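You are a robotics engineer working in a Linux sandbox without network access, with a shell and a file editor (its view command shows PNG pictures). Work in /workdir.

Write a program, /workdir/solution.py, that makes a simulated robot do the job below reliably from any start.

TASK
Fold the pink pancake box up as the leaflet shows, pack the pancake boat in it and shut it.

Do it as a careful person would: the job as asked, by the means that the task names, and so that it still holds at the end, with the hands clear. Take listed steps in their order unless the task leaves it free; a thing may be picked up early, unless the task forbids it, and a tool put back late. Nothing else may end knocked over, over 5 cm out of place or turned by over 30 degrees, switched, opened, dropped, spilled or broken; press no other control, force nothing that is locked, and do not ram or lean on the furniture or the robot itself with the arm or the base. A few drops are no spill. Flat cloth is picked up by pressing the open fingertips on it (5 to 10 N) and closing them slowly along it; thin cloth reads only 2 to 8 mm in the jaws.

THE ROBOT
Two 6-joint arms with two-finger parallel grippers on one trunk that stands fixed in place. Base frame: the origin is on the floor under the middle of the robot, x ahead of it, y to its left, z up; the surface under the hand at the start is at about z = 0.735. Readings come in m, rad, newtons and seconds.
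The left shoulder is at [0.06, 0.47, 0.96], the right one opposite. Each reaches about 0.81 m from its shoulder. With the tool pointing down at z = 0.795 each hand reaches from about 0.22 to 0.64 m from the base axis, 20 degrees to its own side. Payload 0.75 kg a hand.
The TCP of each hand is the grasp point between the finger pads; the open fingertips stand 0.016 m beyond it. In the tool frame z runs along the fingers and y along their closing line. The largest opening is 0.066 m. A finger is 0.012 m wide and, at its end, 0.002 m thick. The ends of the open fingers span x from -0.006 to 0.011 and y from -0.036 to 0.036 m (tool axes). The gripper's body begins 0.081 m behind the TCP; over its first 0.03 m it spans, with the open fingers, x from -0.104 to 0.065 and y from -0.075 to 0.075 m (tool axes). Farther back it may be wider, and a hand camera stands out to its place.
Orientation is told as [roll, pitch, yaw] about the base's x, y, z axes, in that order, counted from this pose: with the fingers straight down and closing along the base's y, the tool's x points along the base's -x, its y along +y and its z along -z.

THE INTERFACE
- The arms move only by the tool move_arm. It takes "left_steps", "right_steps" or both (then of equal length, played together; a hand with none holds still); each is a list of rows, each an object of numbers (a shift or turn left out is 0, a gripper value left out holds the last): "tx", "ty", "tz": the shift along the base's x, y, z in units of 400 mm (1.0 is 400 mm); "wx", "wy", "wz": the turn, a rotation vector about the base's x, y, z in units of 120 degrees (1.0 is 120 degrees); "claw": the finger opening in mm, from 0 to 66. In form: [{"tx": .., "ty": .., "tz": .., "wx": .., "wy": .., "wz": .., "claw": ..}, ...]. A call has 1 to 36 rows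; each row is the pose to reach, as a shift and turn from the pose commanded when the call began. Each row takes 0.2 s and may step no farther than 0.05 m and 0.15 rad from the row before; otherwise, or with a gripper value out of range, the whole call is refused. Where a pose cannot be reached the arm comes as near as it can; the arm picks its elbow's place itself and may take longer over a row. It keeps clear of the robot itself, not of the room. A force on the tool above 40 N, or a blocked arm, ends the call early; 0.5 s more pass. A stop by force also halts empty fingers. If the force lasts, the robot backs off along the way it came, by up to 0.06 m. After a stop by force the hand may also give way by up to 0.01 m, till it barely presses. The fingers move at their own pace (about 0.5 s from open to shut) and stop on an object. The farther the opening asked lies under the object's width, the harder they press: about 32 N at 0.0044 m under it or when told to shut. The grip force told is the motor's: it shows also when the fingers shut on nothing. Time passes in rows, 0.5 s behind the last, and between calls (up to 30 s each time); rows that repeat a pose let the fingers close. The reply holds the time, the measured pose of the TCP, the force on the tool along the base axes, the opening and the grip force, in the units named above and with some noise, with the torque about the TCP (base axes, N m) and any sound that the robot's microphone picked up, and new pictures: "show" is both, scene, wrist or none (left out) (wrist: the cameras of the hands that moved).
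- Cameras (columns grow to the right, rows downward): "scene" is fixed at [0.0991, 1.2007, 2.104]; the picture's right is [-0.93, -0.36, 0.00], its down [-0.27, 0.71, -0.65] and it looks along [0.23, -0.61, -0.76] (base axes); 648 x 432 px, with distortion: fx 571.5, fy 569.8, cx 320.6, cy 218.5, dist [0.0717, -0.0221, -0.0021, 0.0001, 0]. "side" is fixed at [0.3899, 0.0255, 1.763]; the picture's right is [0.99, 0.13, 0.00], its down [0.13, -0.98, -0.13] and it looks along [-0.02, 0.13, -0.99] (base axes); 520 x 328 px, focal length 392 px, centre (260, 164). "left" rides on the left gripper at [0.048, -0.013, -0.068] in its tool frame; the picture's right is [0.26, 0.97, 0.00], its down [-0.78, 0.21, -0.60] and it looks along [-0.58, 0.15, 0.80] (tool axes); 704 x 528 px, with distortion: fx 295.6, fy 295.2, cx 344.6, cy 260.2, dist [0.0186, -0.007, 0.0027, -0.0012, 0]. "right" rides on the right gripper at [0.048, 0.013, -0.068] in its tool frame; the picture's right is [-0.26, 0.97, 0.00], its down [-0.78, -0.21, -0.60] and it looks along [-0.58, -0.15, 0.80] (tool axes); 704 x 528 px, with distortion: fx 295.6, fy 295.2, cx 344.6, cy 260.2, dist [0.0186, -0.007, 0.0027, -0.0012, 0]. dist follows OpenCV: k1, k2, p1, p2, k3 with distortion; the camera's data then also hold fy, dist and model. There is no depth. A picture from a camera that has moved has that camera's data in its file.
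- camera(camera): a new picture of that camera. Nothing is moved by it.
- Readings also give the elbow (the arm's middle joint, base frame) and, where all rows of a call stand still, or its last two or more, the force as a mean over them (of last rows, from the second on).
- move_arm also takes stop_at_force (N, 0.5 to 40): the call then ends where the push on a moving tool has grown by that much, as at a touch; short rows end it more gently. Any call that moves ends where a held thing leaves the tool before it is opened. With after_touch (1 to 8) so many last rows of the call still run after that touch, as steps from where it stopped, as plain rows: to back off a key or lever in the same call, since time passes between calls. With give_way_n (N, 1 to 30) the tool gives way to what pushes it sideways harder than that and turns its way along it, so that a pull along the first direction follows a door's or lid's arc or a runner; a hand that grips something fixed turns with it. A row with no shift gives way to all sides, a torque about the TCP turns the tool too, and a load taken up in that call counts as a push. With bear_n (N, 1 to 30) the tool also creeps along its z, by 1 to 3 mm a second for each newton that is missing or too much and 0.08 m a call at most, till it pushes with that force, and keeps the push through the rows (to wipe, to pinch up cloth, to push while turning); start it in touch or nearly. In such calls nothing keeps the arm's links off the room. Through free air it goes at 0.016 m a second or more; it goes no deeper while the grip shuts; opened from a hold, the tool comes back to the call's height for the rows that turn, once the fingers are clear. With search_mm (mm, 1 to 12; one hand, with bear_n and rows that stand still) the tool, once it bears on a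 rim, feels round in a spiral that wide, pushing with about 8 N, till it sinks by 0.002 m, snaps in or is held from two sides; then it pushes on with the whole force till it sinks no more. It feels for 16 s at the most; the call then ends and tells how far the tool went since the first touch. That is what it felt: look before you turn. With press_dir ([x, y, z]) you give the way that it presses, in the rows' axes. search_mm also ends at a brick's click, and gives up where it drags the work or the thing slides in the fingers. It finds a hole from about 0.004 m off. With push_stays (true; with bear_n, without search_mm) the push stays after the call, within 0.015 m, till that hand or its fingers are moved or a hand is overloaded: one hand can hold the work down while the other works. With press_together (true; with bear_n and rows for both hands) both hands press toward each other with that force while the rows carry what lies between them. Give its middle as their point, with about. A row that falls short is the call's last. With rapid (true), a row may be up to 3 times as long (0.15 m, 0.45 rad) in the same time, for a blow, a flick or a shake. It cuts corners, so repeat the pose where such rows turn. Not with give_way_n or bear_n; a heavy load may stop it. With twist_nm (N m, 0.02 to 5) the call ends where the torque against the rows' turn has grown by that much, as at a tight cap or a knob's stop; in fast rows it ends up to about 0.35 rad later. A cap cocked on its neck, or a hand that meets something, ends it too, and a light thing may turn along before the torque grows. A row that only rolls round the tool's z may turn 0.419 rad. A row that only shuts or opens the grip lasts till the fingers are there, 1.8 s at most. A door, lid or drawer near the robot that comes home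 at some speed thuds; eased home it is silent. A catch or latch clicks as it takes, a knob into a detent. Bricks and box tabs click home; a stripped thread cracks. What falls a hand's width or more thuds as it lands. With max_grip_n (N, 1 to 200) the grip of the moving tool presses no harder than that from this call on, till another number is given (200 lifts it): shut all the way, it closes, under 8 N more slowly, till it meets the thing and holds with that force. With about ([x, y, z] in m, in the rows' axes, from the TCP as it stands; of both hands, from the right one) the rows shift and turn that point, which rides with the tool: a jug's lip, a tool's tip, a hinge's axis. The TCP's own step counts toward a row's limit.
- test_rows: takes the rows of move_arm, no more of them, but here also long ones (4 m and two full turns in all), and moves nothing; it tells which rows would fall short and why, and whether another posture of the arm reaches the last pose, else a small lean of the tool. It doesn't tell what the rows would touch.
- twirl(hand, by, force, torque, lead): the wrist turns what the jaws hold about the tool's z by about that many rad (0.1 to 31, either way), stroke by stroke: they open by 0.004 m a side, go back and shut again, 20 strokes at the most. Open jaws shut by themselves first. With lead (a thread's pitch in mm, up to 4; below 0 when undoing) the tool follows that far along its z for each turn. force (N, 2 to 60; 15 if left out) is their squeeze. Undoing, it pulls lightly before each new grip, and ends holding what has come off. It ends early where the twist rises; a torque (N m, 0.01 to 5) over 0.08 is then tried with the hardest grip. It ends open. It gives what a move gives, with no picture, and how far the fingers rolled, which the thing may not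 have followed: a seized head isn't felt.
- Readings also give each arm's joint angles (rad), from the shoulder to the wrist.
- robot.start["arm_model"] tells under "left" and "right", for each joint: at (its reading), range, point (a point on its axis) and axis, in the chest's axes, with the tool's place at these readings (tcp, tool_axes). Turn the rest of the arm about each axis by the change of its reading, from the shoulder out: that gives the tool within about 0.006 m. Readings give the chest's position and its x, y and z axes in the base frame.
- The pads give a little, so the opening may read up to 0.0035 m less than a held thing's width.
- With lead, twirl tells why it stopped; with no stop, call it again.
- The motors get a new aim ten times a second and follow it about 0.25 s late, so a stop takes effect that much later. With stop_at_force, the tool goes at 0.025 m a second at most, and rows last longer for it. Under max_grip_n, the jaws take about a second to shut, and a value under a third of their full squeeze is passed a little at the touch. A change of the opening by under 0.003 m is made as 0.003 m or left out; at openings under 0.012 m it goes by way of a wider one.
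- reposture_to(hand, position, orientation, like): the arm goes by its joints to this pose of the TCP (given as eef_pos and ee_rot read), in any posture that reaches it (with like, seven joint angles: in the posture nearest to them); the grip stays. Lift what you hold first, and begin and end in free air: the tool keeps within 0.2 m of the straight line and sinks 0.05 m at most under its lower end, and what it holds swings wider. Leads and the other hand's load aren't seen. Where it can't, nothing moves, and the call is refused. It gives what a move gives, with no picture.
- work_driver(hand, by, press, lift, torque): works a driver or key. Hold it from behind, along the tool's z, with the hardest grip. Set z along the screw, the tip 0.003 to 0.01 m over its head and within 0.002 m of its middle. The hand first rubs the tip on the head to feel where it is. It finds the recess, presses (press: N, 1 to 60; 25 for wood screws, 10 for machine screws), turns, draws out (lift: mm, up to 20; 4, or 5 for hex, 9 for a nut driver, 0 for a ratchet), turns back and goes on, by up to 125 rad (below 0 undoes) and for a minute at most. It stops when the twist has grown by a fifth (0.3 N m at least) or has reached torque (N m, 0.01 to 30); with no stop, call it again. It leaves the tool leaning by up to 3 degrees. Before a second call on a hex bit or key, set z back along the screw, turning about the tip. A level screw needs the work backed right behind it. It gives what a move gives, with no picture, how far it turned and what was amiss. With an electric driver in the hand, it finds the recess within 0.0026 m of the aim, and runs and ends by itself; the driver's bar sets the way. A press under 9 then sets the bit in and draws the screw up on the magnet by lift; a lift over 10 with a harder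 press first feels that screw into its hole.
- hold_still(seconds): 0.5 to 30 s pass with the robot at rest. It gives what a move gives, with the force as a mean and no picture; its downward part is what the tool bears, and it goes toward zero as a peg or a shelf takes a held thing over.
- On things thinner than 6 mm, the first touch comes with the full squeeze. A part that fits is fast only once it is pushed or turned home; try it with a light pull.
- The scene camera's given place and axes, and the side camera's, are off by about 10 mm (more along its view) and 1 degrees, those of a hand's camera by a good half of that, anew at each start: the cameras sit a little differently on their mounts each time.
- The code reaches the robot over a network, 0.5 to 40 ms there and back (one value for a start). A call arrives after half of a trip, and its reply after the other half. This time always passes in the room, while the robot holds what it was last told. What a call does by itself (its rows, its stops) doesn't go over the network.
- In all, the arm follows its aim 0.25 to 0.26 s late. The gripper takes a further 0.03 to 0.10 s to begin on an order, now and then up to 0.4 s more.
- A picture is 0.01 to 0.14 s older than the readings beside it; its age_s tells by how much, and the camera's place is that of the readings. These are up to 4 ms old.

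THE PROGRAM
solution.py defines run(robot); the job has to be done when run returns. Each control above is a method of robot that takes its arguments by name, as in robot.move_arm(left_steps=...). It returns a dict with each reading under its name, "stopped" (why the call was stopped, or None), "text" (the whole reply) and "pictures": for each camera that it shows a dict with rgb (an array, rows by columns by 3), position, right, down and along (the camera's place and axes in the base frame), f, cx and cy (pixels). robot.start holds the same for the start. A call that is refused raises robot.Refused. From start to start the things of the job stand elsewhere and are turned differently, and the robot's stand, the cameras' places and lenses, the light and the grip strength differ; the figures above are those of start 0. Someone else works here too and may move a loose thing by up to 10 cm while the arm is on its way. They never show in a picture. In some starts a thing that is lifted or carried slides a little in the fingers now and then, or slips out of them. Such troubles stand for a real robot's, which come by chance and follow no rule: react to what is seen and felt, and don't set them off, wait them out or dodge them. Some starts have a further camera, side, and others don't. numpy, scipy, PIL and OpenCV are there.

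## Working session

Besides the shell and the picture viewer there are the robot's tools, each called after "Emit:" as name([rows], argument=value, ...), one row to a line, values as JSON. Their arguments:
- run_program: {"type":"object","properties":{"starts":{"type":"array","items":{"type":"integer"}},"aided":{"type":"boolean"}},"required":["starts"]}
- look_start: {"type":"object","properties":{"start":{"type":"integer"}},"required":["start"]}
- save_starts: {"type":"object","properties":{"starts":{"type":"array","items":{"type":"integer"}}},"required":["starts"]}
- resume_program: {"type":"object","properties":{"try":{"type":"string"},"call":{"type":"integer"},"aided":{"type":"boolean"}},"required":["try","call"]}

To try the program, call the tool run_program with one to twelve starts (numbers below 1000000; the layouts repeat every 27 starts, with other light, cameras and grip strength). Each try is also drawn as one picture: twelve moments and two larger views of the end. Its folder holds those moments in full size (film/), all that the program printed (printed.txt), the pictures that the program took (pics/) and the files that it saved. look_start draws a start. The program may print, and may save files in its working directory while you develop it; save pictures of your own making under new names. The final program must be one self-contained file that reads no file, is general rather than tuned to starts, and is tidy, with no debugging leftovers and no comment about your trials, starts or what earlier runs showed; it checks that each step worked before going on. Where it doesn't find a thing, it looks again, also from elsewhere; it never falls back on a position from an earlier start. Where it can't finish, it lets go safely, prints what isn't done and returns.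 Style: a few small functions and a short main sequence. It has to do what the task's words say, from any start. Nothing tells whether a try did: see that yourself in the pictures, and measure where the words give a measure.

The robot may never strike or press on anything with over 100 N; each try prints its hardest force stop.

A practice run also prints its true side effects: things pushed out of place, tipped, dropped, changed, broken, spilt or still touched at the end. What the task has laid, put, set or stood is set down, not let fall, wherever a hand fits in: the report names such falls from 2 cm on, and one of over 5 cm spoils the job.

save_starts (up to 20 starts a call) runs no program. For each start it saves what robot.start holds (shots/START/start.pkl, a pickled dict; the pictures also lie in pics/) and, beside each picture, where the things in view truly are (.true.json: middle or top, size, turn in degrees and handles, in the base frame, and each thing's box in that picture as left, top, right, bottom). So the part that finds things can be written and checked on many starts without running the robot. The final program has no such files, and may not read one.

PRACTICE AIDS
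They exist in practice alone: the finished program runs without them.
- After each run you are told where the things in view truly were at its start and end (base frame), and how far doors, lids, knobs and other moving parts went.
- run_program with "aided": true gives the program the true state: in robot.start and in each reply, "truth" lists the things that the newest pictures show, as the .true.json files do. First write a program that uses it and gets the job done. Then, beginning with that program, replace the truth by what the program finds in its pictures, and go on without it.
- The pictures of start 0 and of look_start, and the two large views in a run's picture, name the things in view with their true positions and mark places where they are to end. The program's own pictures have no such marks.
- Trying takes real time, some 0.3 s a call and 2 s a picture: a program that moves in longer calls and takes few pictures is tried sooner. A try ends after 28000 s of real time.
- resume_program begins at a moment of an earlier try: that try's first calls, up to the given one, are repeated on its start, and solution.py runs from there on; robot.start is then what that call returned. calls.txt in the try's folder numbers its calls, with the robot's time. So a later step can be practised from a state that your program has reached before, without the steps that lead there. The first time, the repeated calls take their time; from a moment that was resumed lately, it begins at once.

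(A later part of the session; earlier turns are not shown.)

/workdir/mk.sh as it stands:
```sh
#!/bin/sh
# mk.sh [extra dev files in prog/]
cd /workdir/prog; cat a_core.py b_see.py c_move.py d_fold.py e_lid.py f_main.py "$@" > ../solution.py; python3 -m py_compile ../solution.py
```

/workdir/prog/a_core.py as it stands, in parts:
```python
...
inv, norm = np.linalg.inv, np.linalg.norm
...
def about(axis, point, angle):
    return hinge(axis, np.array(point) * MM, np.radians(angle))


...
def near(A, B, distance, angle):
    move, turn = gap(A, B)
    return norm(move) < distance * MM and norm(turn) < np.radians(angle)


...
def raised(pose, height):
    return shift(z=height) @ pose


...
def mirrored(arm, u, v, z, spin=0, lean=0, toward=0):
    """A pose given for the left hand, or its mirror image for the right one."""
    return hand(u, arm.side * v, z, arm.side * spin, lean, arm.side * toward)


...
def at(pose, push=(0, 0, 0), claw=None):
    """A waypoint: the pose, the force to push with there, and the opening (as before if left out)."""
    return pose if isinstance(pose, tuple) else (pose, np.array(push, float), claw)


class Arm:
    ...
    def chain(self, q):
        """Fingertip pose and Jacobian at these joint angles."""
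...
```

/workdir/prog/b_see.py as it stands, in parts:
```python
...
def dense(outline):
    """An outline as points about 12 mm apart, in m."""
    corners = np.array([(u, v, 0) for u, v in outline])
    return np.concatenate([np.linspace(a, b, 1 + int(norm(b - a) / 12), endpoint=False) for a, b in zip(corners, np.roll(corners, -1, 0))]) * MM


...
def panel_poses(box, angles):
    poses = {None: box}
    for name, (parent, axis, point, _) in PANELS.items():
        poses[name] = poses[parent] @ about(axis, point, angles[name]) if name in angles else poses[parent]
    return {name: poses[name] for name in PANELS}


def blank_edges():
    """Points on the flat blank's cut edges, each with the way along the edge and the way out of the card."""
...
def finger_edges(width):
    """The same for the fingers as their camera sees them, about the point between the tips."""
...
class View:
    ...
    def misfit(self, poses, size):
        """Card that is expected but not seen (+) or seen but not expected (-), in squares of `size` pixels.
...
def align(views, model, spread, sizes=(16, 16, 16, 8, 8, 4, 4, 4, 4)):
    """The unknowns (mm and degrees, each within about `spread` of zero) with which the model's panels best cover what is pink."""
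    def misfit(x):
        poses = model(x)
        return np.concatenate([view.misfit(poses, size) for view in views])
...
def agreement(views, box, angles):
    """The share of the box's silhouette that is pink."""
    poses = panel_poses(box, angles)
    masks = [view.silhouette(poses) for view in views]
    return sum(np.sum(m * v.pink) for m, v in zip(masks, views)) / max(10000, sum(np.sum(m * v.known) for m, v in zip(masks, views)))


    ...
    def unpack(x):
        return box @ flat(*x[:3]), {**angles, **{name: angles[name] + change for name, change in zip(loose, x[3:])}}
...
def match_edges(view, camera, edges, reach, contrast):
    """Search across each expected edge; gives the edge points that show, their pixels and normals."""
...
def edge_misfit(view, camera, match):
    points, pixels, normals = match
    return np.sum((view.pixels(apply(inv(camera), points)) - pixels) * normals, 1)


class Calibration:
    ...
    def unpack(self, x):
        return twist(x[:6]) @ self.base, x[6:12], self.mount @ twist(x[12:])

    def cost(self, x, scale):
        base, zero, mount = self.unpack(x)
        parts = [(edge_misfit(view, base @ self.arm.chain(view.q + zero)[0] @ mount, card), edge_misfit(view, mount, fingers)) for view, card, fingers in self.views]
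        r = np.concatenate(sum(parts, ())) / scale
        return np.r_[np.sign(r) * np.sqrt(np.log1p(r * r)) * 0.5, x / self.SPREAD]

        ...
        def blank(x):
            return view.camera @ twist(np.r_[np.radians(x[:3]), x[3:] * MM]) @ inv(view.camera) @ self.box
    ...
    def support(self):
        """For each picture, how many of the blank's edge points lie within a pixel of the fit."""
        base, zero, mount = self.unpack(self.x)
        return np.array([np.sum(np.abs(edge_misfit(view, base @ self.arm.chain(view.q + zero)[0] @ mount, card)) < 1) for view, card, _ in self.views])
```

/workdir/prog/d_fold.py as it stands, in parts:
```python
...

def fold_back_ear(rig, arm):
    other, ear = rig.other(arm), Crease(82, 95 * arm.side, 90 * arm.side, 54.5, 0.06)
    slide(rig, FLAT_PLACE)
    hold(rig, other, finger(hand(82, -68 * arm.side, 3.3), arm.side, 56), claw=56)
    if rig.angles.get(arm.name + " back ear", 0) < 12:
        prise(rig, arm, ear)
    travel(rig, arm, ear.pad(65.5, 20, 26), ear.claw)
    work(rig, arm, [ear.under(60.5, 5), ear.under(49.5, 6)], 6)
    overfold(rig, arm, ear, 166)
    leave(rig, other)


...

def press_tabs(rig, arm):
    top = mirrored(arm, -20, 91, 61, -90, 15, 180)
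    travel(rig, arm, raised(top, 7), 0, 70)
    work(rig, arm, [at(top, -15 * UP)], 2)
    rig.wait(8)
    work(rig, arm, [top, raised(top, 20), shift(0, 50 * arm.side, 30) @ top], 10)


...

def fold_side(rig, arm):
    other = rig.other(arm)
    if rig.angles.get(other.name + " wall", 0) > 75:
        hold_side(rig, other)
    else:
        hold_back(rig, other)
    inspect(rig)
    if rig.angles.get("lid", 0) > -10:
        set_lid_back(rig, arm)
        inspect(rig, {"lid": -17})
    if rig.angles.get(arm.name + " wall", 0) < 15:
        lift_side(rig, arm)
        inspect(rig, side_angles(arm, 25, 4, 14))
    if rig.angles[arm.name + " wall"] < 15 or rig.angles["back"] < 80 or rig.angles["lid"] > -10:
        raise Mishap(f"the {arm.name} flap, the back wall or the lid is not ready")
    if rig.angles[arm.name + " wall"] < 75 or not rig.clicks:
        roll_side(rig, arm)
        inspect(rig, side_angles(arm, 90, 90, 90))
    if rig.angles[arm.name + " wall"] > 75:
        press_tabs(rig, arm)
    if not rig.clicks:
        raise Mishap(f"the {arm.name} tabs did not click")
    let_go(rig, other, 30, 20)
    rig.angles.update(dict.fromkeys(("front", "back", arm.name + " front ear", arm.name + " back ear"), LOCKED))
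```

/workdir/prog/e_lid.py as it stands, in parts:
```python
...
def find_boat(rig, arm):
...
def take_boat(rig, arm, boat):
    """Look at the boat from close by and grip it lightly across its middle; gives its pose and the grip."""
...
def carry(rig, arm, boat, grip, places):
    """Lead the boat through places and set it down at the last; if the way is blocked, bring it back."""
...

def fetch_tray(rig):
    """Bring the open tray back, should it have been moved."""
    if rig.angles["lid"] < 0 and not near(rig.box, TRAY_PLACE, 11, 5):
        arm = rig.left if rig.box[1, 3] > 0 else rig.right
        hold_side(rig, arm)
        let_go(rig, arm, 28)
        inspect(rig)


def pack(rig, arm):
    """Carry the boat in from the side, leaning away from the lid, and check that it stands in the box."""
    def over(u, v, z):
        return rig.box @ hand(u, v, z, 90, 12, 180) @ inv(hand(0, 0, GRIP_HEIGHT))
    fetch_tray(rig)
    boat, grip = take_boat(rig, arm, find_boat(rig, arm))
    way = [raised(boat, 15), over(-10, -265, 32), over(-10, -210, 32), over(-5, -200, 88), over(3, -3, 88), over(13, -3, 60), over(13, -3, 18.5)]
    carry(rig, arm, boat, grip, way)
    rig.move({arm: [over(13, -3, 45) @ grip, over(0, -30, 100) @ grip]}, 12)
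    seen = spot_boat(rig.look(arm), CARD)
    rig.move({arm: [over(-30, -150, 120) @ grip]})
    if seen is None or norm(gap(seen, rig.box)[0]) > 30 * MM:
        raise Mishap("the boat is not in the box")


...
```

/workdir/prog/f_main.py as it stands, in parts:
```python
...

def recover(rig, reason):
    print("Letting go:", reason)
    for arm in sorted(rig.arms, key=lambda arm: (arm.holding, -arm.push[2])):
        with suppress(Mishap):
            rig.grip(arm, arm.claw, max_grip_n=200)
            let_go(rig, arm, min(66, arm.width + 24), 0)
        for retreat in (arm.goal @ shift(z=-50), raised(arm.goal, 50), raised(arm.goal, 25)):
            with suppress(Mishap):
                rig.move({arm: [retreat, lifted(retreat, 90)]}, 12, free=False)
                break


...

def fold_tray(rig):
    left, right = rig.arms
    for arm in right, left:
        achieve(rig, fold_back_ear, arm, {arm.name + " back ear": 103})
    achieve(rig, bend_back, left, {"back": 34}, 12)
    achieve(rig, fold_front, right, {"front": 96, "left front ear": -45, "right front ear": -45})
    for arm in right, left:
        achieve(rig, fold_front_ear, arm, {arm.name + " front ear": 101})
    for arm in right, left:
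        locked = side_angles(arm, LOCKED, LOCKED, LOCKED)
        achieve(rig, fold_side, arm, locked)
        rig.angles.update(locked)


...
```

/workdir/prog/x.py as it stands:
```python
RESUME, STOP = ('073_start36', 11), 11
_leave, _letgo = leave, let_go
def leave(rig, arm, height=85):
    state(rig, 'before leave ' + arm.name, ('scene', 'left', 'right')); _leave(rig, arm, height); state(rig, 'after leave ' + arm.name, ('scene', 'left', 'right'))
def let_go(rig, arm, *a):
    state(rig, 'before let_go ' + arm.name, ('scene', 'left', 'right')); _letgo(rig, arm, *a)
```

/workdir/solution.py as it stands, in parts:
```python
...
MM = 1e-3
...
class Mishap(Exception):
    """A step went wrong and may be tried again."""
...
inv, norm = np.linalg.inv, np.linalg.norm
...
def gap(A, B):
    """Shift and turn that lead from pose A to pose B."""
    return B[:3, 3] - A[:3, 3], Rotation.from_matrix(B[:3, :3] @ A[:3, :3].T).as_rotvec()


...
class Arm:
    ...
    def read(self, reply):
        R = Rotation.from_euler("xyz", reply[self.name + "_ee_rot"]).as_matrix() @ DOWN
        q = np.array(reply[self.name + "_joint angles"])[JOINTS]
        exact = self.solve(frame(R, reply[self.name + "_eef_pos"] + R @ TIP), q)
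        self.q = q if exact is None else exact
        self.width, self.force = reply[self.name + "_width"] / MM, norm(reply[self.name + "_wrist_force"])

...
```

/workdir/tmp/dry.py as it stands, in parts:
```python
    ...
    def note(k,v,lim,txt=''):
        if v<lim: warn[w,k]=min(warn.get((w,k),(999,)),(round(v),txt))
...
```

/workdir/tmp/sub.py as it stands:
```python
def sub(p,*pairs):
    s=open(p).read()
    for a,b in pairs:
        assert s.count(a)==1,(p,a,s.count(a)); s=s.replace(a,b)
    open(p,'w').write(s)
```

View /workdir/tmp/a.png

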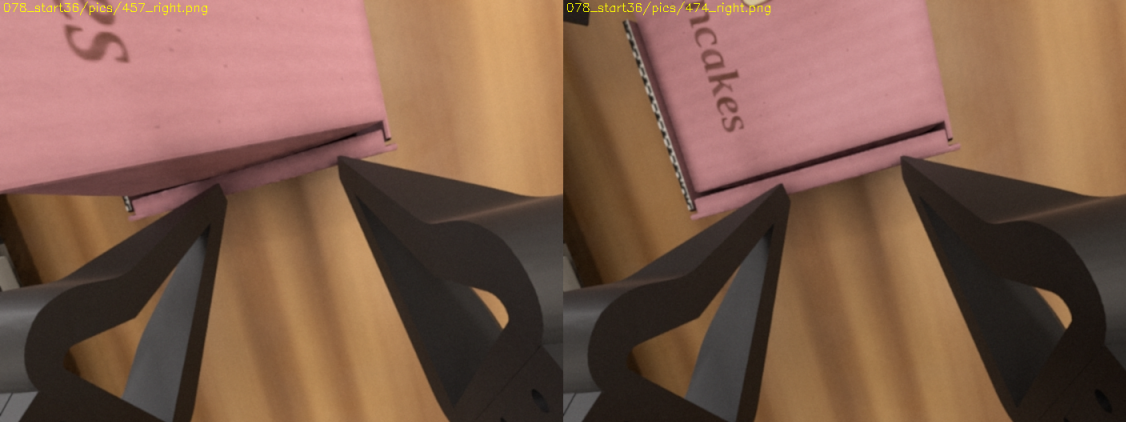

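```bash
cd /workdir && : > prog/x.py; grep -h "boat" runs/073_start39/log.txt runs/073_start48/log.txt | cut -c1-120; cat tmp/ov.py | head -30; ls runs/0*/boat*.pkl | wc -l; grep -c "boat None" runs/06[79]*/log.txt runs/073*/log.txt | grep -v ":0"
```

```text
#31 47s boat 502,-220,96.0 err 1.0,1.3,0
#33 54s boat 504,-221,95.9 err 0.2,-0.3,0
#39 62s boat width 45.2
#40 64s boat width 45.2
#48 77s boat 476,-257,90.0 err 1.2,1.1,0
#339 844s boat 476,-257,90.0 err 2.5,-0.2,0
#341 850s boat None true 394,-273,-91.9
#343 857s boat 395,-271,88.5 err 2.3,-1.1,-0
#345 863s boat 395,-272,88.5 err 0.6,-1.1,-0
#351 871s boat width 46.3
#355 880s boat width 46.3
#362 889s boat 385,-7,89.4 err -0.1,1.0,-0
#31 48s boat None true 582,-39,-173.0
#33 50s boat None true 582,-39,-173.0
#35 54s boat 579,-37,6.7 err -2.6,1.8,0
#37 58s boat 578,-38,6.5 err -3.7,1.7,0
#47 70s boat width 48.2
#50 77s boat width 48.2
#58 89s boat 475,-252,90.3 err 2.0,1.8,-0
#353 891s boat 475,-251,90.2 err 2.4,0.5,-0
#355 898s boat 476,-254,90.4 err -0.6,-0.4,-0
#361 907s boat width 48.3
#365 917s boat width 48.3
#372 926s boat 385,-6,90.0 err -1.4,2.9,-0
"""ov.py see.pkl... : overlay of true (green) and found (red) silhouettes"""
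exec(open('/workdir/tmp/sim.py').read())
class A: pass
def loadv(raw):
    a=A(); a.balance=raw['balance']; a.pose=lambda:raw['camera']; a.mount=np.eye(4); a.q=raw['q']; a.width=raw['width']
    return View(dict(raw,rgb=cv2.imdecode(raw['rgb'],1)),a)
if __name__=='__main__':
    ims=[]
    for f in sys.argv[1:]:
        d=pickle.load(open(f,'rb'))
        for raw in d['views']:
            v=loadv(raw); im=np.clip(v.rgb,0,255).astype(np.uint8).copy()
            for (b,a),c in (((d['box'],d['angles']),(0,255,0)),(d['got'],(255,0,0))):
                cs,_=cv2.findContours(v.silhouette(panel_poses(b,a)),cv2.RETR_LIST,cv2.CHAIN_APPROX_NONE); cv2.drawContours(im,cs,-1,c,1)
            ims.append(im)
    ims+=[ims[0]*0]*(len(ims)%2)
    cv2.imwrite('/workdir/tmp/a.png',np.vstack([np.hstack(ims[i:i+2]) for i in range(0,len(ims),2)])[...,::-1])
246
runs/067_start33/log.txt:1
runs/069_start38/log.txt:1
runs/069_start48/log.txt:8
runs/073_start39/log.txt:1
runs/073_start48/log.txt:2
```

```bash
cd /workdir && grep -h -A2 "boat None" runs/069_start38/log.txt runs/067_start33/log.txt | cut -c1-100; python3 - <<'E'
exec(open('tmp/sub.py').read())
sub('prog/e_lid.py',('''    fetch_tray(rig)
    boat, grip = take_boat(rig, arm, find_boat(rig, arm))
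    way =''','''    fetch_tray(rig)
    boat = find_boat(rig, arm)
    if packed(rig, boat):
        return
    boat, grip = take_boat(rig, arm, boat)
    way ='''),('''    if seen is None or norm(gap(seen, rig.box)[0]) > 30 * MM:
        raise Mishap("the boat is not in the box")''','''    if not packed(rig, seen):
        raise Mishap("the boat is not in the box")'''),
('''def pack(rig, arm):''','''def packed(rig, boat):
    return boat is not None and norm(gap(boat, rig.box)[0]) < 32 * MM


def pack(rig, arm):'''))
sub('prog/f_main.py',("""        with suppress(Mishap):
            rig.grip""","""        with suppress(Mishap, rig.robot.Refused):
            rig.grip"""),("""            with suppress(Mishap):
                rig.move""","""            with suppress(Mishap, rig.robot.Refused):
                rig.move"""))
E
./mk.sh; python3 - <<'E'
import ast, collections
src=open('/workdir/solution.py').read(); t=ast.parse(src)
uses=collections.Counter([n.id for n in ast.walk(t) if isinstance(n,ast.Name) and isinstance(n.ctx,ast.Load)]+[n.attr for n in ast.walk(t) if isinstance(n,ast.Attribute) and isinstance(n.ctx,ast.Load)])
for n in ast.walk(t):
    if isinstance(n,(ast.FunctionDef,ast.ClassDef)) and not uses[n.name]: print('unused def',n.name)
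    if isinstance(n,ast.Name) and isinstance(n.ctx,ast.Store) and not uses[n.id] and n.id!='_': print('unused',n.id)
    if isinstance(n,ast.Attribute) and isinstance(n.ctx,ast.Store) and not uses[n.attr]: print('unused attr',n.attr)
    if isinstance(n,ast.FunctionDef):
        loads={m.id for m in ast.walk(n) if isinstance(m,ast.Name) and isinstance(m.ctx,ast.Load)}
        for a in n.args.args:
            if a.arg not in loads and a.arg!='self': print('unused arg',n.name,a.arg)
        for m in ast.walk(n):
            if isinstance(m,ast.Name) and isinstance(m.ctx,ast.Store) and m.id not in loads and m.id!='_': print('unused local',n.name,m.id)
print(max(map(len,src.split('\n'))), len(src.split('\n')))
print([ (n.name) for n in t.body if isinstance(n,ast.FunctionDef) and not ast.get_docstring(n) and len(n.body)>3])
E
```

```text
#368 890s boat None true 509,-331,88.8
#370 897s boat 508,-328,88.6 err 3.0,1.4,0
#372 903s boat 511,-329,88.6 err 1.6,-1.3,0
--
#338 835s boat None true 557,-235,85.6
#340 841s boat 554,-235,85.9 err -0.9,3.5,-0
#342 848s boat 556,-236,85.9 err -1.9,0.8,-0
unused def run
unused def __init__
unused def __init__
unused def __init__
unused def __init__
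unused def __init__
169 1323
['fold_back_ear', 'press_tabs', 'fold_side', 'fold_tray']
```

```bash
cd /workdir && awk 'length>140 {print FILENAME":"FNR": "$0}' prog/[a-f]_*.py
```

```text
prog/a_core.py:283:             if not self.note(self.robot.reposture_to(hand=arm.name, position=tcp[:3, 3].tolist(), orientation=turn.tolist(), like=np.insert(arm.aim, 2, 0).tolist())):
prog/b_see.py:32:     return np.concatenate([np.linspace(a, b, 1 + int(norm(b - a) / 12), endpoint=False) for a, b in zip(corners, np.roll(corners, -1, 0))]) * MM
prog/b_see.py:35: PANELS = {name: (parent, np.cross(heading(out), UP), (*point, CARD / 2), dense(outline)) for name, (parent, point, out, outline) in panel_table().items()}
prog/b_see.py:180:         return sum(np.sum(view.misfit(poses, 8) ** 2) for view in views) + 0.1 * sum(abs(angles[name] - expected[name]) for name in expected)
prog/b_see.py:185:             angles = min([angles] + [{**angles, name: expected[name] + change} for change in range(-110, 61, 10)], key=lambda a: cost(place, a))
prog/b_see.py:252:         parts = [(edge_misfit(view, base @ self.arm.chain(view.q + zero)[0] @ mount, card), edge_misfit(view, mount, fingers)) for view, card, fingers in self.views]
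prog/b_see.py:259:         camera = inv(blank(align([view], lambda x: panel_poses(blank(x), {}), [4, 4, 4, 20, 20, 20], (32,) * 4 + (16, 16, 8, 8, 4)))) @ view.camera
prog/b_see.py:263:             self.views[-1] = view, match_edges(view, camera, edges, min(reach, 6), card_step), match_edges(view, arm.mount, finger_edges(view.width), reach, finger_step)
prog/b_see.py:273:         return np.array([np.sum(np.abs(edge_misfit(view, base @ self.arm.chain(view.q + zero)[0] @ mount, card)) < 1) for view, card, _ in self.views])
prog/c_move.py:11:     for via in [[]] * int(near(A, B, 2000, 125)) + [[mirrored(arm, 0, 0, 0, 0, lean, toward)] for lean, toward in ((20, 90), (5, 90), (20, 30))]:
prog/d_fold.py:112:         return at(about([0, 1, 0], [-59, 0, 1.5], -7) @ mirrored(arm, u - claw / 2, v - 4, 34, -90, np.interp(angle, [-60, 90], [10, 28]), 90), claw=claw)
prog/d_fold.py:181: ROLL = [(228, 32, 45, 20), (185, 38, 48, 26), (164, 55, 52, 48), (146, 70, 55, 64), (124, 82, 55, 66), (100, 86, 55, 66), (80, 85, 55, 66), (65, 77, 50, 66),
prog/e_lid.py:103:     way = [raised(boat, 15), over(-10, -265, 32), over(-10, -210, 32), over(-5, -200, 88), over(3, -3, 88), over(13, -3, 60), over(13, -3, 18.5)]
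```

```bash
cd /workdir && cp -r prog keep/prog_078 && python3 - <<'E'
exec(open('tmp/sub.py').read())
sub('prog/a_core.py',('''            if not self.note(self.robot.reposture_to(hand=arm.name, position=tcp[:3, 3].tolist(), orientation=turn.tolist(), like=np.insert(arm.aim, 2, 0).tolist())):
''','''            like = np.insert(arm.aim, 2, 0).tolist()
            if not self.note(self.robot.reposture_to(hand=arm.name, position=tcp[:3, 3].tolist(), orientation=turn.tolist(), like=like)):
'''))
sub('prog/b_see.py',('''    return np.concatenate([np.linspace(a, b, 1 + int(norm(b - a) / 12), endpoint=False) for a, b in zip(corners, np.roll(corners, -1, 0))]) * MM
''','''    sides = zip(corners, np.roll(corners, -1, 0))
    return np.concatenate([np.linspace(a, b, 1 + int(norm(b - a) / 12), endpoint=False) for a, b in sides]) * MM
'''),('''dense(outline)) for name, (parent''','''dense(outline))
          for name, (parent'''),
('''        poses = panel_poses(box, angles)
        return sum(np.sum(view.misfit(poses, 8) ** 2) for view in views) + 0.1 * sum(abs(angles[name] - expected[name]) for name in expected)
''','''        poses, surprise = panel_poses(box, angles), sum(abs(angles[name] - expected[name]) for name in expected)
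        return sum(np.sum(view.misfit(poses, 8) ** 2) for view in views) + 0.1 * surprise
'''),('''            angles = min([angles] + [{**angles, name: expected[name] + change} for change in range(-110, 61, 10)], key=lambda a: cost(place, a))
''','''            others = [{**angles, name: expected[name] + change} for change in range(-110, 61, 10)]
            angles = min([angles] + others, key=lambda a: cost(place, a))
'''),('''    def cost(self, x, scale):
        base, zero, mount = self.unpack(x)
        parts = [(edge_misfit(view, base @ self.arm.chain(view.q + zero)[0] @ mount, card), edge_misfit(view, mount, fingers)) for view, card, fingers in self.views]
        r = np.concatenate(sum(parts, ())) / scale
''','''    def misfits(self, x):
        """For each picture, how many pixels the blank's edges and the fingers' lie off."""
        base, zero, mount = self.unpack(x)
        return [(edge_misfit(view, base @ self.arm.chain(view.q + zero)[0] @ mount, card), edge_misfit(view, mount, fingers))
                for view, card, fingers in self.views]

    def cost(self, x, scale):
        r = np.concatenate(sum(self.misfits(x), ())) / scale
'''),('''        camera = inv(blank(align([view], lambda x: panel_poses(blank(x), {}), [4, 4, 4, 20, 20, 20], (32,) * 4 + (16, 16, 8, 8, 4)))) @ view.camera
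        arm, edges = self.arm, blank_edges()
''','''        rough = align([view], lambda x: panel_poses(blank(x), {}), [4, 4, 4, 20, 20, 20], (32,) * 4 + (16, 16, 8, 8, 4))
        arm, camera = self.arm, inv(blank(rough)) @ view.camera
'''),('''            self.views[-1] = view, match_edges(view, camera, edges, min(reach, 6), card_step), match_edges(view, arm.mount, finger_edges(view.width), reach, finger_step)
''','''            self.views[-1] = (view, match_edges(view, camera, blank_edges(), min(reach, 6), card_step),
                              match_edges(view, arm.mount, finger_edges(view.width), reach, finger_step))
'''),('''        base, zero, mount = self.unpack(self.x)
        return np.array([np.sum(np.abs(edge_misfit(view, base @ self.arm.chain(view.q + zero)[0] @ mount, card)) < 1) for view, card, _ in self.views])
''','''        return np.array([np.sum(np.abs(card) < 1) for card, _ in self.misfits(self.x)])
'''))
sub('prog/c_move.py',('''    for via in [[]] * int(near(A, B, 2000, 125)) + [[mirrored(arm, 0, 0, 0, 0, lean, toward)] for lean, toward in ((20, 90), (5, 90), (20, 30))]:
''','''    detours = [[mirrored(arm, 0, 0, 0, 0, lean, toward)] for lean, toward in ((20, 90), (5, 90), (20, 30))]
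    for via in [[]] * int(near(A, B, 2000, 125)) + detours:
'''))
sub('prog/d_fold.py',('''        return at(about([0, 1, 0], [-59, 0, 1.5], -7) @ mirrored(arm, u - claw / 2, v - 4, 34, -90, np.interp(angle, [-60, 90], [10, 28]), 90), claw=claw)
''','''        pose = mirrored(arm, u - claw / 2, v - 4, 34, -90, np.interp(angle, [-60, 90], [10, 28]), 90)
        return at(about([0, 1, 0], [-59, 0, 1.5], -7) @ pose, claw=claw)
'''),('''ROLL = [(228, 32, 45, 20), (185, 38, 48, 26), (164, 55, 52, 48), (146, 70, 55, 64), (124, 82, 55, 66), (100, 86, 55, 66), (80, 85, 55, 66), (65, 77, 50, 66),
        (58, 65, 38, 59), (56, 55, 26, 51), (57, 46, 12, 44), (61, 38, 3, 39), (66, 27, 0, 34), (68, 20, 0, 32), (71, 14, 0, 29)]
''','''ROLL = [(228, 32, 45, 20), (185, 38, 48, 26), (164, 55, 52, 48), (146, 70, 55, 64), (124, 82, 55, 66),     # v, z, lean, claw
        (100, 86, 55, 66), (80, 85, 55, 66), (65, 77, 50, 66), (58, 65, 38, 59), (56, 55, 26, 51),
        (57, 46, 12, 44), (61, 38, 3, 39), (66, 27, 0, 34), (68, 20, 0, 32), (71, 14, 0, 29)]
'''),('def fold_back_ear(rig, arm):\n','def fold_back_ear(rig, arm):\n    """Pin the back wall, prise its ear off the table and lay it over."""\n'),
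('def press_tabs(rig, arm):\n','def press_tabs(rig, arm):\n    """Bear on the side wall\'s top, so that the tabs go all the way home."""\n'),
('def fold_side(rig, arm):\n','def fold_side(rig, arm):\n    """Roll a side wall over its two ears and lock it, while the other hand holds the tray."""\n'))
sub('prog/e_lid.py',('''    way = [raised(boat, 15), over(-10, -265, 32), over(-10, -210, 32), over(-5, -200, 88), over(3, -3, 88), over(13, -3, 60), over(13, -3, 18.5)]
    carry(rig, arm, boat, grip, way)
''','''    way = [(-10, -265, 32), (-10, -210, 32), (-5, -200, 88), (3, -3, 88), (13, -3, 60), (13, -3, 18.5)]
    carry(rig, arm, boat, grip, [raised(boat, 15)] + [over(*spot) for spot in way])
'''))
sub('prog/f_main.py',('def fold_tray(rig):\n','def fold_tray(rig):\n    """Crease the end walls and their ears, then lock them with the side walls."""\n'),
('def recover(rig, reason):\n','def recover(rig, reason):\n    """Open both hands and lift them clear."""\n'))
E
./mk.sh z_dev.py; BOX=-30 HANDS=0 python3 tmp/dry.py 0 2>&1 | tail -2; ./mk.sh; cp solution.py keep/final_079.py
```

```text
The boat is packed and the box is shut.
0 909s calibrate/survey l q5 14 ; calibrate/survey r q5 16 ; fold_tray/fold_front_ear l q5 15 ; fold_front_ear/let_go l q5 15 ; fold_tray/fold_front_ear r q5 15 ; fold_front_ear/let_go r q5 15 ; fold_side/roll_side r q5 16 ; fold_side/roll_side l q5 16 ; shut/lower_lid l stand 2 
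```

Emit:
run_program(starts=[200,201,202,203,204,205,206,207,208,209])

```text
start 200: the program ran to its end; ended at 1071 s after 437 calls; force stops 0; side effects: none; picture: runs/079_start200/film.png
truly, at the start (base frame, m): pink pancake box middle [0.384, 0.145, 0.736], turned -82.0 degrees; pancake boat middle [0.534, -0.209, 0.753], turned 98.0 degrees; pink pancake box inside top [0.388, 0.145, 0.738], turned -82.0 degrees; pink pancake box left outer wall middle [0.367, 0.271, 0.736], turned to -0.0 degrees (shut 90.0, open 0.0); pink pancake box left wall top middle [0.363, 0.303, 0.736], turned to 0.0 degrees (shut 90.0, open 0.0); pink pancake box left front ear middle [0.282, 0.253, 0.736], turned to -0.0 degrees (shut 90.0, open 0.0); pink pancake box left back ear middle [0.454, 0.276, 0.736], turned to 0.0 degrees (shut 90.0, open 0.0); pink pancake box front wall middle [0.297, 0.133, 0.736], turned to 0.0 degrees (shut 90.0, open 0.0); pink pancake box back wall middle [0.472, 0.156, 0.736], turned to -0.0 degrees (shut 90.0, open 0.0); pink pancake box left inner wall middle [0.359, 0.335, 0.736], turned to 0.0 degrees (shut 90.0, open 0.0); pink pancake box left lid wing middle [0.544, 0.275, 0.736], turned to 0.0 degrees (shut 90.0, open 0.0); pink pancake box lid middle [0.557, 0.168, 0.736], turned to -0.0 degrees (shut 90.0, open 0.0); pink pancake box right inner wall middle [0.41, -0.045, 0.736], turned to 0.0 degrees (shut 90.0, open 0.0); pink pancake box right outer wall middle [0.401, 0.018, 0.736], turned to -0.0 degrees (shut 90.0, open 0.0); pink pancake box right wall top middle [0.405, -0.014, 0.736], turned to 0.0 degrees (shut 90.0, open 0.0); pink pancake box right front ear middle [0.314, 0.013, 0.736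], turned to -0.0 degrees (shut 90.0, open 0.0)
truly, at the end (base frame, m): pink pancake box middle [0.364, -0.01, 0.736], turned -92.0 degrees; pancake boat middle [0.372, -0.011, 0.756], turned 87.0 degrees; pink pancake box inside top [0.368, -0.01, 0.738], turned -92.0 degrees; pink pancake box left wall top middle [0.367, 0.085, 0.795], turned to 89.7 degrees (shut 90.0, open 0.0); pink pancake box right wall top middle [0.361, -0.105, 0.795], turned to 85.4 degrees (shut 90.0, open 0.0); pink pancake box left lid wing middle [0.367, 0.078, 0.771], turned to 88.9 degrees (shut 90.0, open 0.0); pink pancake box left outer wall middle [0.367, 0.089, 0.766], turned to 89.5 degrees (shut 90.0, open 0.0); pink pancake box left front ear middle [0.334, 0.086, 0.765], turned to 89.5 degrees (shut 90.0, open 0.0); pink pancake box left inner wall middle [0.367, 0.082, 0.766], turned to 89.6 degrees (shut 90.0, open 0.0); pink pancake box right outer wall middle [0.361, -0.108, 0.766], turned to 89.5 degrees (shut 90.0, open 0.0); pink pancake box right lid wing middle [0.361, -0.097, 0.771], turned to 88.9 degrees (shut 90.0, open 0.0); pink pancake box right front ear middle [0.327, -0.104, 0.765], turned to 89.8 degrees (shut 90.0, open 0.0); pink pancake box right inner wall middle [0.361, -0.101, 0.767], turned to 93.8 degrees (shut 90.0, open 0.0); pink pancake box left back ear middle [0.4, 0.084, 0.764], turned to 89.5 degrees (shut 90.0, open 0.0); pink pancake box right back ear middle [0.393, -0.106, 0.764], turned to 89.9 degrees (shut 90.0, open 0.0); pink pancake box lid middle [0.364, -0.01, 0.792], turned to 91.0 degrees (shut 90.0, open 0.0)
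truly, parts that move: pink pancake box left outer wall turns from 90 (shut) to 0 (open) degrees: -0 at the start, -0 to 90.9 on the way, 89.5 at the end; pink pancake box left wall top turns from 90 (shut) to 0 (open) degrees: 0 at the start, -1.1 to 98.4 on the way, 89.7 at the end; pink pancake box left front ear turns from 90 (shut) to 0 (open) degrees: -0 at the start, -75.2 to 169.6 on the way, 89.5 at the end; pink pancake box left back ear turns from 90 (shut) to 0 (open) degrees: 0 at the start, 0 to 172 on the way, 89.5 at the end; pink pancake box front wall turns from 90 (shut) to 0 (open) degrees: 0 at the start, 0 to 160 on the way, 89.2 at the end; pink pancake box back wall turns from 90 (shut) to 0 (open) degrees: -0 at the start, -0 to 91.3 on the way, 88.3 at the end; pink pancake box left inner wall turns from 90 (shut) to 0 (open) degrees: 0 at the start, 0 to 107.8 on the way, 89.6 at the end; pink pancake box left lid wing turns from 90 (shut) to 0 (open) degrees: 0 at the start, 0 to 90.4 on the way, 88.9 at the end
The boat is packed and the box is shut.

start 201: the program ran to its end; ended at 1006 s after 416 calls; force stops 0; side effects: none; picture: runs/079_start201/film.png
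truly, at the start (base frame, m): pink pancake box middle [0.315, 0.059, 0.736], turned -52.0 degrees; pancake boat middle [0.497, -0.224, 0.753], turned -84.0 degrees; pink pancake box inside top [0.318, 0.061, 0.738], turned -52.0 degrees; pink pancake box right inner wall middle [0.432, -0.093, 0.736], turned to 0.0 degrees (shut 90.0, open 0.0); pink pancake box right front ear middle [0.321, -0.09, 0.736], turned to -0.0 degrees (shut 90.0, open 0.0); pink pancake box right wall top middle [0.413, -0.068, 0.736], turned to 0.0 degrees (shut 90.0, open 0.0); pink pancake box right outer wall middle [0.393, -0.042, 0.736], turned to -0.0 degrees (shut 90.0, open 0.0); pink pancake box right back ear middle [0.458, 0.016, 0.736], turned to 0.0 degrees (shut 90.0, open 0.0); pink pancake box back wall middle [0.385, 0.113, 0.736], turned to -0.0 degrees (shut 90.0, open 0.0); pink pancake box front wall middle [0.246, 0.005, 0.736], turned to 0.0 degrees (shut 90.0, open 0.0); pink pancake box left back ear middle [0.31, 0.208, 0.736], turned to 0.0 degrees (shut 90.0, open 0.0); pink pancake box left outer wall middle [0.237, 0.16, 0.736], turned to -0.0 degrees (shut 90.0, open 0.0); pink pancake box left wall top middle [0.217, 0.185, 0.736], turned to 0.0 degrees (shut 90.0, open 0.0); pink pancake box lid middle [0.453, 0.166, 0.736], turned to -0.0 degrees (shut 90.0, open 0.0); pink pancake box left lid wing middle [0.388, 0.252, 0.736], turned to 0.0 degrees (shut 90.0, open 0.0); pink pancake box left front ear middle [0.172, 0.101, 0.736], turned to -0.0 degrees (shut 90.0, open 0.0)
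truly, at the end (base frame, m): pink pancake box middle [0.365, 0.001, 0.736], turned -93.0 degrees; pancake boat middle [0.379, -0.003, 0.756], turned -93.0 degrees; pink pancake box inside top [0.369, 0.001, 0.738], turned -93.0 degrees; pink pancake box left wall top middle [0.37, 0.096, 0.795], turned to 89.9 degrees (shut 90.0, open 0.0); pink pancake box right wall top middle [0.361, -0.094, 0.795], turned to 82.1 degrees (shut 90.0, open 0.0); pink pancake box left front ear middle [0.336, 0.097, 0.765], turned to 89.5 degrees (shut 90.0, open 0.0); pink pancake box left lid wing middle [0.369, 0.088, 0.771], turned to 88.9 degrees (shut 90.0, open 0.0); pink pancake box right outer wall middle [0.361, -0.098, 0.766], turned to 89.6 degrees (shut 90.0, open 0.0); pink pancake box left outer wall middle [0.37, 0.099, 0.766], turned to 89.5 degrees (shut 90.0, open 0.0); pink pancake box right lid wing middle [0.361, -0.086, 0.771], turned to 88.9 degrees (shut 90.0, open 0.0); pink pancake box right front ear middle [0.328, -0.092, 0.765], turned to 89.9 degrees (shut 90.0, open 0.0); pink pancake box right inner wall middle [0.361, -0.09, 0.767], turned to 97.1 degrees (shut 90.0, open 0.0); pink pancake box left inner wall middle [0.369, 0.092, 0.766], turned to 89.4 degrees (shut 90.0, open 0.0); pink pancake box right back ear middle [0.393, -0.095, 0.764], turned to 90.0 degrees (shut 90.0, open 0.0); pink pancake box left back ear middle [0.402, 0.094, 0.764], turned to 89.5 degrees (shut 90.0, open 0.0); pink pancake box lid middle [0.366, 0.001, 0.792], turned to 91.0 degrees (shut 90.0, open 0.0)
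truly, parts that move: pink pancake box right inner wall turns from 90 (shut) to 0 (open) degrees: 0 at the start, 0 to 110 on the way, 97.1 at the end; pink pancake box right front ear turns from 90 (shut) to 0 (open) degrees: -0 at the start, -70.5 to 172 on the way, 89.9 at the end; pink pancake box right wall top turns from 90 (shut) to 0 (open) degrees: 0 at the start, 0 to 97.4 on the way, 82.1 at the end; pink pancake box right outer wall turns from 90 (shut) to 0 (open) degrees: -0 at the start, -0.1 to 91 on the way, 89.6 at the end; pink pancake box right back ear turns from 90 (shut) to 0 (open) degrees: 0 at the start, 0 to 172 on the way, 90 at the end; pink pancake box back wall turns from 90 (shut) to 0 (open) degrees: -0 at the start, -0 to 91.3 on the way, 88.4 at the end; pink pancake box front wall turns from 90 (shut) to 0 (open) degrees: 0 at the start, 0 to 158.6 on the way, 89.1 at the end; pink pancake box left back ear turns from 90 (shut) to 0 (open) degrees: 0 at the start, 0 to 172 on the way, 89.5 at the end
The boat is packed and the box is shut.

start 202: the program ran to its end; ended at 1060 s after 417 calls; force stops 0; side effects: none; picture: runs/079_start202/film.png
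truly, at the start (base frame, m): pink pancake box middle [0.339, 0.23, 0.736], turned -124.0 degrees; pancake boat middle [0.494, -0.076, 0.753], turned -178.0 degrees; pink pancake box inside top [0.342, 0.228, 0.738], turned -124.0 degrees; pink pancake box left inner wall middle [0.446, 0.389, 0.736], turned to 0.0 degrees (shut 90.0, open 0.0); pink pancake box left wall top middle [0.428, 0.363, 0.736], turned to 0.0 degrees (shut 90.0, open 0.0); pink pancake box left outer wall middle [0.41, 0.336, 0.736], turned to -0.0 degrees (shut 90.0, open 0.0); pink pancake box left front ear middle [0.335, 0.379, 0.736], turned to -0.0 degrees (shut 90.0, open 0.0); pink pancake box left back ear middle [0.478, 0.282, 0.736], turned to 0.0 degrees (shut 90.0, open 0.0); pink pancake box front wall middle [0.266, 0.28, 0.736], turned to 0.0 degrees (shut 90.0, open 0.0); pink pancake box back wall middle [0.412, 0.181, 0.736], turned to -0.0 degrees (shut 90.0, open 0.0); pink pancake box left lid wing middle [0.545, 0.222, 0.736], turned to 0.0 degrees (shut 90.0, open 0.0); pink pancake box right inner wall middle [0.231, 0.072, 0.736], turned to 0.0 degrees (shut 90.0, open 0.0); pink pancake box right back ear middle [0.343, 0.082, 0.736], turned to 0.0 degrees (shut 90.0, open 0.0); pink pancake box right wall top middle [0.249, 0.098, 0.736], turned to 0.0 degrees (shut 90.0, open 0.0); pink pancake box right outer wall middle [0.267, 0.125, 0.736], turned to -0.0 degrees (shut 90.0, open 0.0); pink pancake box right lid wing middle [0.424, 0.042, 0.736], turned to 0.0 degrees (shut 90.0, open 0.0)
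truly, at the end (base frame, m): pink pancake box middle [0.369, -0.004, 0.736], turned -90.0 degrees; pancake boat middle [0.38, -0.006, 0.756], turned -91.0 degrees; pink pancake box right wall top middle [0.368, -0.099, 0.795], turned to 86.2 degrees (shut 90.0, open 0.0); pink pancake box left wall top middle [0.369, 0.091, 0.795], turned to 88.4 degrees (shut 90.0, open 0.0); pink pancake box right outer wall middle [0.368, -0.103, 0.766], turned to 89.5 degrees (shut 90.0, open 0.0); pink pancake box right lid wing middle [0.368, -0.092, 0.771], turned to 88.9 degrees (shut 90.0, open 0.0); pink pancake box left lid wing middle [0.369, 0.083, 0.771], turned to 88.9 degrees (shut 90.0, open 0.0); pink pancake box left outer wall middle [0.369, 0.094, 0.766], turned to 89.5 degrees (shut 90.0, open 0.0); pink pancake box left front ear middle [0.336, 0.091, 0.765], turned to 89.5 degrees (shut 90.0, open 0.0); pink pancake box right front ear middle [0.335, -0.099, 0.765], turned to 89.5 degrees (shut 90.0, open 0.0); pink pancake box right inner wall middle [0.368, -0.096, 0.766], turned to 93.1 degrees (shut 90.0, open 0.0); pink pancake box left inner wall middle [0.369, 0.087, 0.766], turned to 90.9 degrees (shut 90.0, open 0.0); pink pancake box left back ear middle [0.401, 0.091, 0.764], turned to 89.5 degrees (shut 90.0, open 0.0); pink pancake box lid middle [0.369, -0.004, 0.792], turned to 91.0 degrees (shut 90.0, open 0.0); pink pancake box front wall middle [0.309, -0.004, 0.765], turned to 89.1 degrees (shut 90.0, open 0.0); pink pancake box tuck flap middle [0.312, -0.004, 0.764], turned to 89.3 degrees (shut 90.0, open 0.0)
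truly, parts that move: pink pancake box left inner wall turns from 90 (shut) to 0 (open) degrees: 0 at the start, 0 to 110.4 on the way, 90.9 at the end; pink pancake box left wall top turns from 90 (shut) to 0 (open) degrees: 0 at the start, 0 to 98.9 on the way, 88.4 at the end; pink pancake box left outer wall turns from 90 (shut) to 0 (open) degrees: -0 at the start, -0.1 to 90.8 on the way, 89.5 at the end; pink pancake box left front ear turns from 90 (shut) to 0 (open) degrees: -0 at the start, -75.9 to 172 on the way, 89.5 at the end; pink pancake box left back ear turns from 90 (shut) to 0 (open) degrees: 0 at the start, 0 to 172 on the way, 89.5 at the end; pink pancake box front wall turns from 90 (shut) to 0 (open) degrees: 0 at the start, 0 to 160.3 on the way, 89.1 at the end; pink pancake box back wall turns from 90 (shut) to 0 (open) degrees: -0 at the start, -0 to 91.3 on the way, 88.6 at the end; pink pancake box left lid wing turns from 90 (shut) to 0 (open) degrees: 0 at the start, -0.4 to 89.9 on the way, 88.9 at the end
The boat is packed and the box is shut.

start 203: the program ran to its end; ended at 1067 s after 423 calls; force stops 0; side effects: none; picture: runs/079_start203/film.png
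truly, at the start (base frame, m): pink pancake box middle [0.308, -0.013, 0.736], turned -62.0 degrees; pancake boat middle [0.472, -0.275, 0.753], turned 104.0 degrees; pink pancake box inside top [0.312, -0.011, 0.738], turned -62.0 degrees; pink pancake box back wall middle [0.386, 0.029, 0.736], turned to -0.0 degrees (shut 90.0, open 0.0); pink pancake box left back ear middle [0.328, 0.135, 0.736], turned to 0.0 degrees (shut 90.0, open 0.0); pink pancake box lid middle [0.462, 0.069, 0.736], turned to -0.0 degrees (shut 90.0, open 0.0); pink pancake box left outer wall middle [0.248, 0.1, 0.736], turned to -0.0 degrees (shut 90.0, open 0.0); pink pancake box left lid wing middle [0.412, 0.166, 0.736], turned to 0.0 degrees (shut 90.0, open 0.0); pink pancake box left wall top middle [0.233, 0.128, 0.736], turned to 0.0 degrees (shut 90.0, open 0.0); pink pancake box right back ear middle [0.442, -0.079, 0.736], turned to 0.0 degrees (shut 90.0, open 0.0); pink pancake box front wall middle [0.231, -0.054, 0.736], turned to 0.0 degrees (shut 90.0, open 0.0); beater whisk middle [0.585, -0.511, 0.819], turned -90.0 degrees; pink pancake box right outer wall middle [0.368, -0.125, 0.736], turned to -0.0 degrees (shut 90.0, open 0.0); pink pancake box left inner wall middle [0.218, 0.156, 0.736], turned to 0.0 degrees (shut 90.0, open 0.0); pink pancake box right lid wing middle [0.514, -0.026, 0.736], turned to 0.0 degrees (shut 90.0, open 0.0); pink pancake box left front ear middle [0.175, 0.053, 0.736], turned to -0.0 degrees (shut 90.0, open 0.0)
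truly, at the end (base frame, m): pink pancake box middle [0.387, 0.002, 0.736], turned -94.0 degrees; pancake boat middle [0.401, -0.001, 0.756], turned 86.0 degrees; pink pancake box inside top [0.391, 0.002, 0.738], turned -94.0 degrees; pink pancake box left wall top middle [0.393, 0.097, 0.795], turned to 88.6 degrees (shut 90.0, open 0.0); pink pancake box right wall top middle [0.381, -0.093, 0.795], turned to 87.6 degrees (shut 90.0, open 0.0); pink pancake box left front ear middle [0.36, 0.099, 0.765], turned to 89.5 degrees (shut 90.0, open 0.0); pink pancake box left lid wing middle [0.393, 0.089, 0.771], turned to 88.9 degrees (shut 90.0, open 0.0); pink pancake box left outer wall middle [0.393, 0.101, 0.766], turned to 89.5 degrees (shut 90.0, open 0.0); pink pancake box right outer wall middle [0.38, -0.096, 0.766], turned to 89.5 degrees (shut 90.0, open 0.0); pink pancake box right lid wing middle [0.381, -0.085, 0.771], turned to 88.9 degrees (shut 90.0, open 0.0); pink pancake box right front ear middle [0.347, -0.09, 0.765], turned to 89.5 degrees (shut 90.0, open 0.0); pink pancake box left inner wall middle [0.393, 0.093, 0.766], turned to 90.7 degrees (shut 90.0, open 0.0); pink pancake box right inner wall middle [0.381, -0.089, 0.766], turned to 91.6 degrees (shut 90.0, open 0.0); pink pancake box right back ear middle [0.413, -0.095, 0.764], turned to 89.5 degrees (shut 90.0, open 0.0); pink pancake box left back ear middle [0.425, 0.095, 0.764], turned to 89.5 degrees (shut 90.0, open 0.0); pink pancake box lid middle [0.387, 0.002, 0.792], turned to 91.2 degrees (shut 90.0, open 0.0)
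truly, parts that move: pink pancake box back wall turns from 90 (shut) to 0 (open) degrees: -0 at the start, -0 to 91.3 on the way, 88.9 at the end; pink pancake box left back ear turns from 90 (shut) to 0 (open) degrees: 0 at the start, 0 to 172 on the way, 89.5 at the end; pink pancake box lid turns from 90 (shut) to 0 (open) degrees: -0 at the start, -37.2 to 91.2 on the way, 91.2 at the end; pink pancake box left outer wall turns from 90 (shut) to 0 (open) degrees: -0 at the start, -0 to 90.8 on the way, 89.5 at the end; pink pancake box left lid wing turns from 90 (shut) to 0 (open) degrees: 0 at the start, 0 to 90.3 on the way, 88.9 at the end; pink pancake box left wall top turns from 90 (shut) to 0 (open) degrees: 0 at the start, 0 to 98.3 on the way, 88.6 at the end; pink pancake box right back ear turns from 90 (shut) to 0 (open) degrees: 0 at the start, 0 to 172 on the way, 89.5 at the end; pink pancake box front wall turns from 90 (shut) to 0 (open) degrees: 0 at the start, 0 to 159.7 on the way, 89.3 at the end
The boat is packed and the box is shut.

start 204: the program ran to its end; ended at 1051 s after 413 calls; force stops 0; side effects: none; picture: runs/079_start204/film.png
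truly, at the start (base frame, m): pink pancake box middle [0.329, 0.119, 0.736], turned -117.0 degrees; pancake boat middle [0.475, -0.196, 0.753], turned -92.0 degrees; pink pancake box inside top [0.332, 0.117, 0.738], turned -117.0 degrees; pink pancake box left outer wall middle [0.386, 0.232, 0.736], turned to -0.0 degrees (shut 90.0, open 0.0); pink pancake box left wall top middle [0.401, 0.261, 0.736], turned to 0.0 degrees (shut 90.0, open 0.0); pink pancake box left inner wall middle [0.415, 0.29, 0.736], turned to 0.0 degrees (shut 90.0, open 0.0); pink pancake box left front ear middle [0.306, 0.266, 0.736], turned to -0.0 degrees (shut 90.0, open 0.0); pink pancake box left back ear middle [0.461, 0.188, 0.736], turned to 0.0 degrees (shut 90.0, open 0.0); pink pancake box front wall middle [0.251, 0.158, 0.736], turned to 0.0 degrees (shut 90.0, open 0.0); pink pancake box back wall middle [0.408, 0.079, 0.736], turned to -0.0 degrees (shut 90.0, open 0.0); pink pancake box left lid wing middle [0.534, 0.136, 0.736], turned to 0.0 degrees (shut 90.0, open 0.0); pink pancake box right back ear middle [0.352, -0.029, 0.736], turned to 0.0 degrees (shut 90.0, open 0.0); pink pancake box lid middle [0.485, 0.04, 0.736], turned to -0.0 degrees (shut 90.0, open 0.0); pink pancake box right inner wall middle [0.243, -0.053, 0.736], turned to 0.0 degrees (shut 90.0, open 0.0); pink pancake box right wall top middle [0.257, -0.024, 0.736], turned to 0.0 degrees (shut 90.0, open 0.0); pink pancake box right lid wing middle [0.437, -0.057, 0.736], turned to 0.0 degrees (shut 90.0, open 0.0)
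truly, at the end (base frame, m): pink pancake box middle [0.368, -0.004, 0.736], turned -91.0 degrees; pancake boat middle [0.383, -0.007, 0.756], turned -91.0 degrees; pink pancake box inside top [0.372, -0.005, 0.738], turned -91.0 degrees; pink pancake box left wall top middle [0.369, 0.091, 0.795], turned to 88.5 degrees (shut 90.0, open 0.0); pink pancake box right wall top middle [0.367, -0.1, 0.795], turned to 88.3 degrees (shut 90.0, open 0.0); pink pancake box left lid wing middle [0.369, 0.083, 0.771], turned to 88.9 degrees (shut 90.0, open 0.0); pink pancake box left outer wall middle [0.369, 0.094, 0.766], turned to 89.5 degrees (shut 90.0, open 0.0); pink pancake box right outer wall middle [0.367, -0.103, 0.766], turned to 89.5 degrees (shut 90.0, open 0.0); pink pancake box right lid wing middle [0.367, -0.092, 0.771], turned to 88.9 degrees (shut 90.0, open 0.0); pink pancake box left front ear middle [0.336, 0.091, 0.765], turned to 89.5 degrees (shut 90.0, open 0.0); pink pancake box right front ear middle [0.333, -0.099, 0.765], turned to 89.8 degrees (shut 90.0, open 0.0); pink pancake box left inner wall middle [0.369, 0.087, 0.766], turned to 90.8 degrees (shut 90.0, open 0.0); pink pancake box right inner wall middle [0.367, -0.096, 0.766], turned to 91.0 degrees (shut 90.0, open 0.0); pink pancake box right back ear middle [0.399, -0.1, 0.764], turned to 89.7 degrees (shut 90.0, open 0.0); pink pancake box left back ear middle [0.402, 0.09, 0.764], turned to 89.5 degrees (shut 90.0, open 0.0); pink pancake box lid middle [0.368, -0.004, 0.792], turned to 91.0 degrees (shut 90.0, open 0.0)
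truly, parts that move: pink pancake box left outer wall turns from 90 (shut) to 0 (open) degrees: -0 at the start, -0 to 90.7 on the way, 89.5 at the end; pink pancake box left wall top turns from 90 (shut) to 0 (open) degrees: 0 at the start, -0.6 to 98.7 on the way, 88.5 at the end; pink pancake box left inner wall turns from 90 (shut) to 0 (open) degrees: 0 at the start, 0 to 109 on the way, 90.8 at the end; pink pancake box left front ear turns from 90 (shut) to 0 (open) degrees: -0 at the start, -75.9 to 169.5 on the way, 89.5 at the end; pink pancake box left back ear turns from 90 (shut) to 0 (open) degrees: 0 at the start, 0 to 172 on the way, 89.5 at the end; pink pancake box front wall turns from 90 (shut) to 0 (open) degrees: 0 at the start, 0 to 160.3 on the way, 89.2 at the end; pink pancake box back wall turns from 90 (shut) to 0 (open) degrees: -0 at the start, -0 to 91.3 on the way, 88.9 at the end; pink pancake box left lid wing turns from 90 (shut) to 0 (open) degrees: 0 at the start, -0.4 to 90.5 on the way, 88.9 at the end
The boat is packed and the box is shut.

start 205: the program ran to its end; ended at 1059 s after 432 calls; force stops 0; side effects: none; picture: runs/079_start205/film.png
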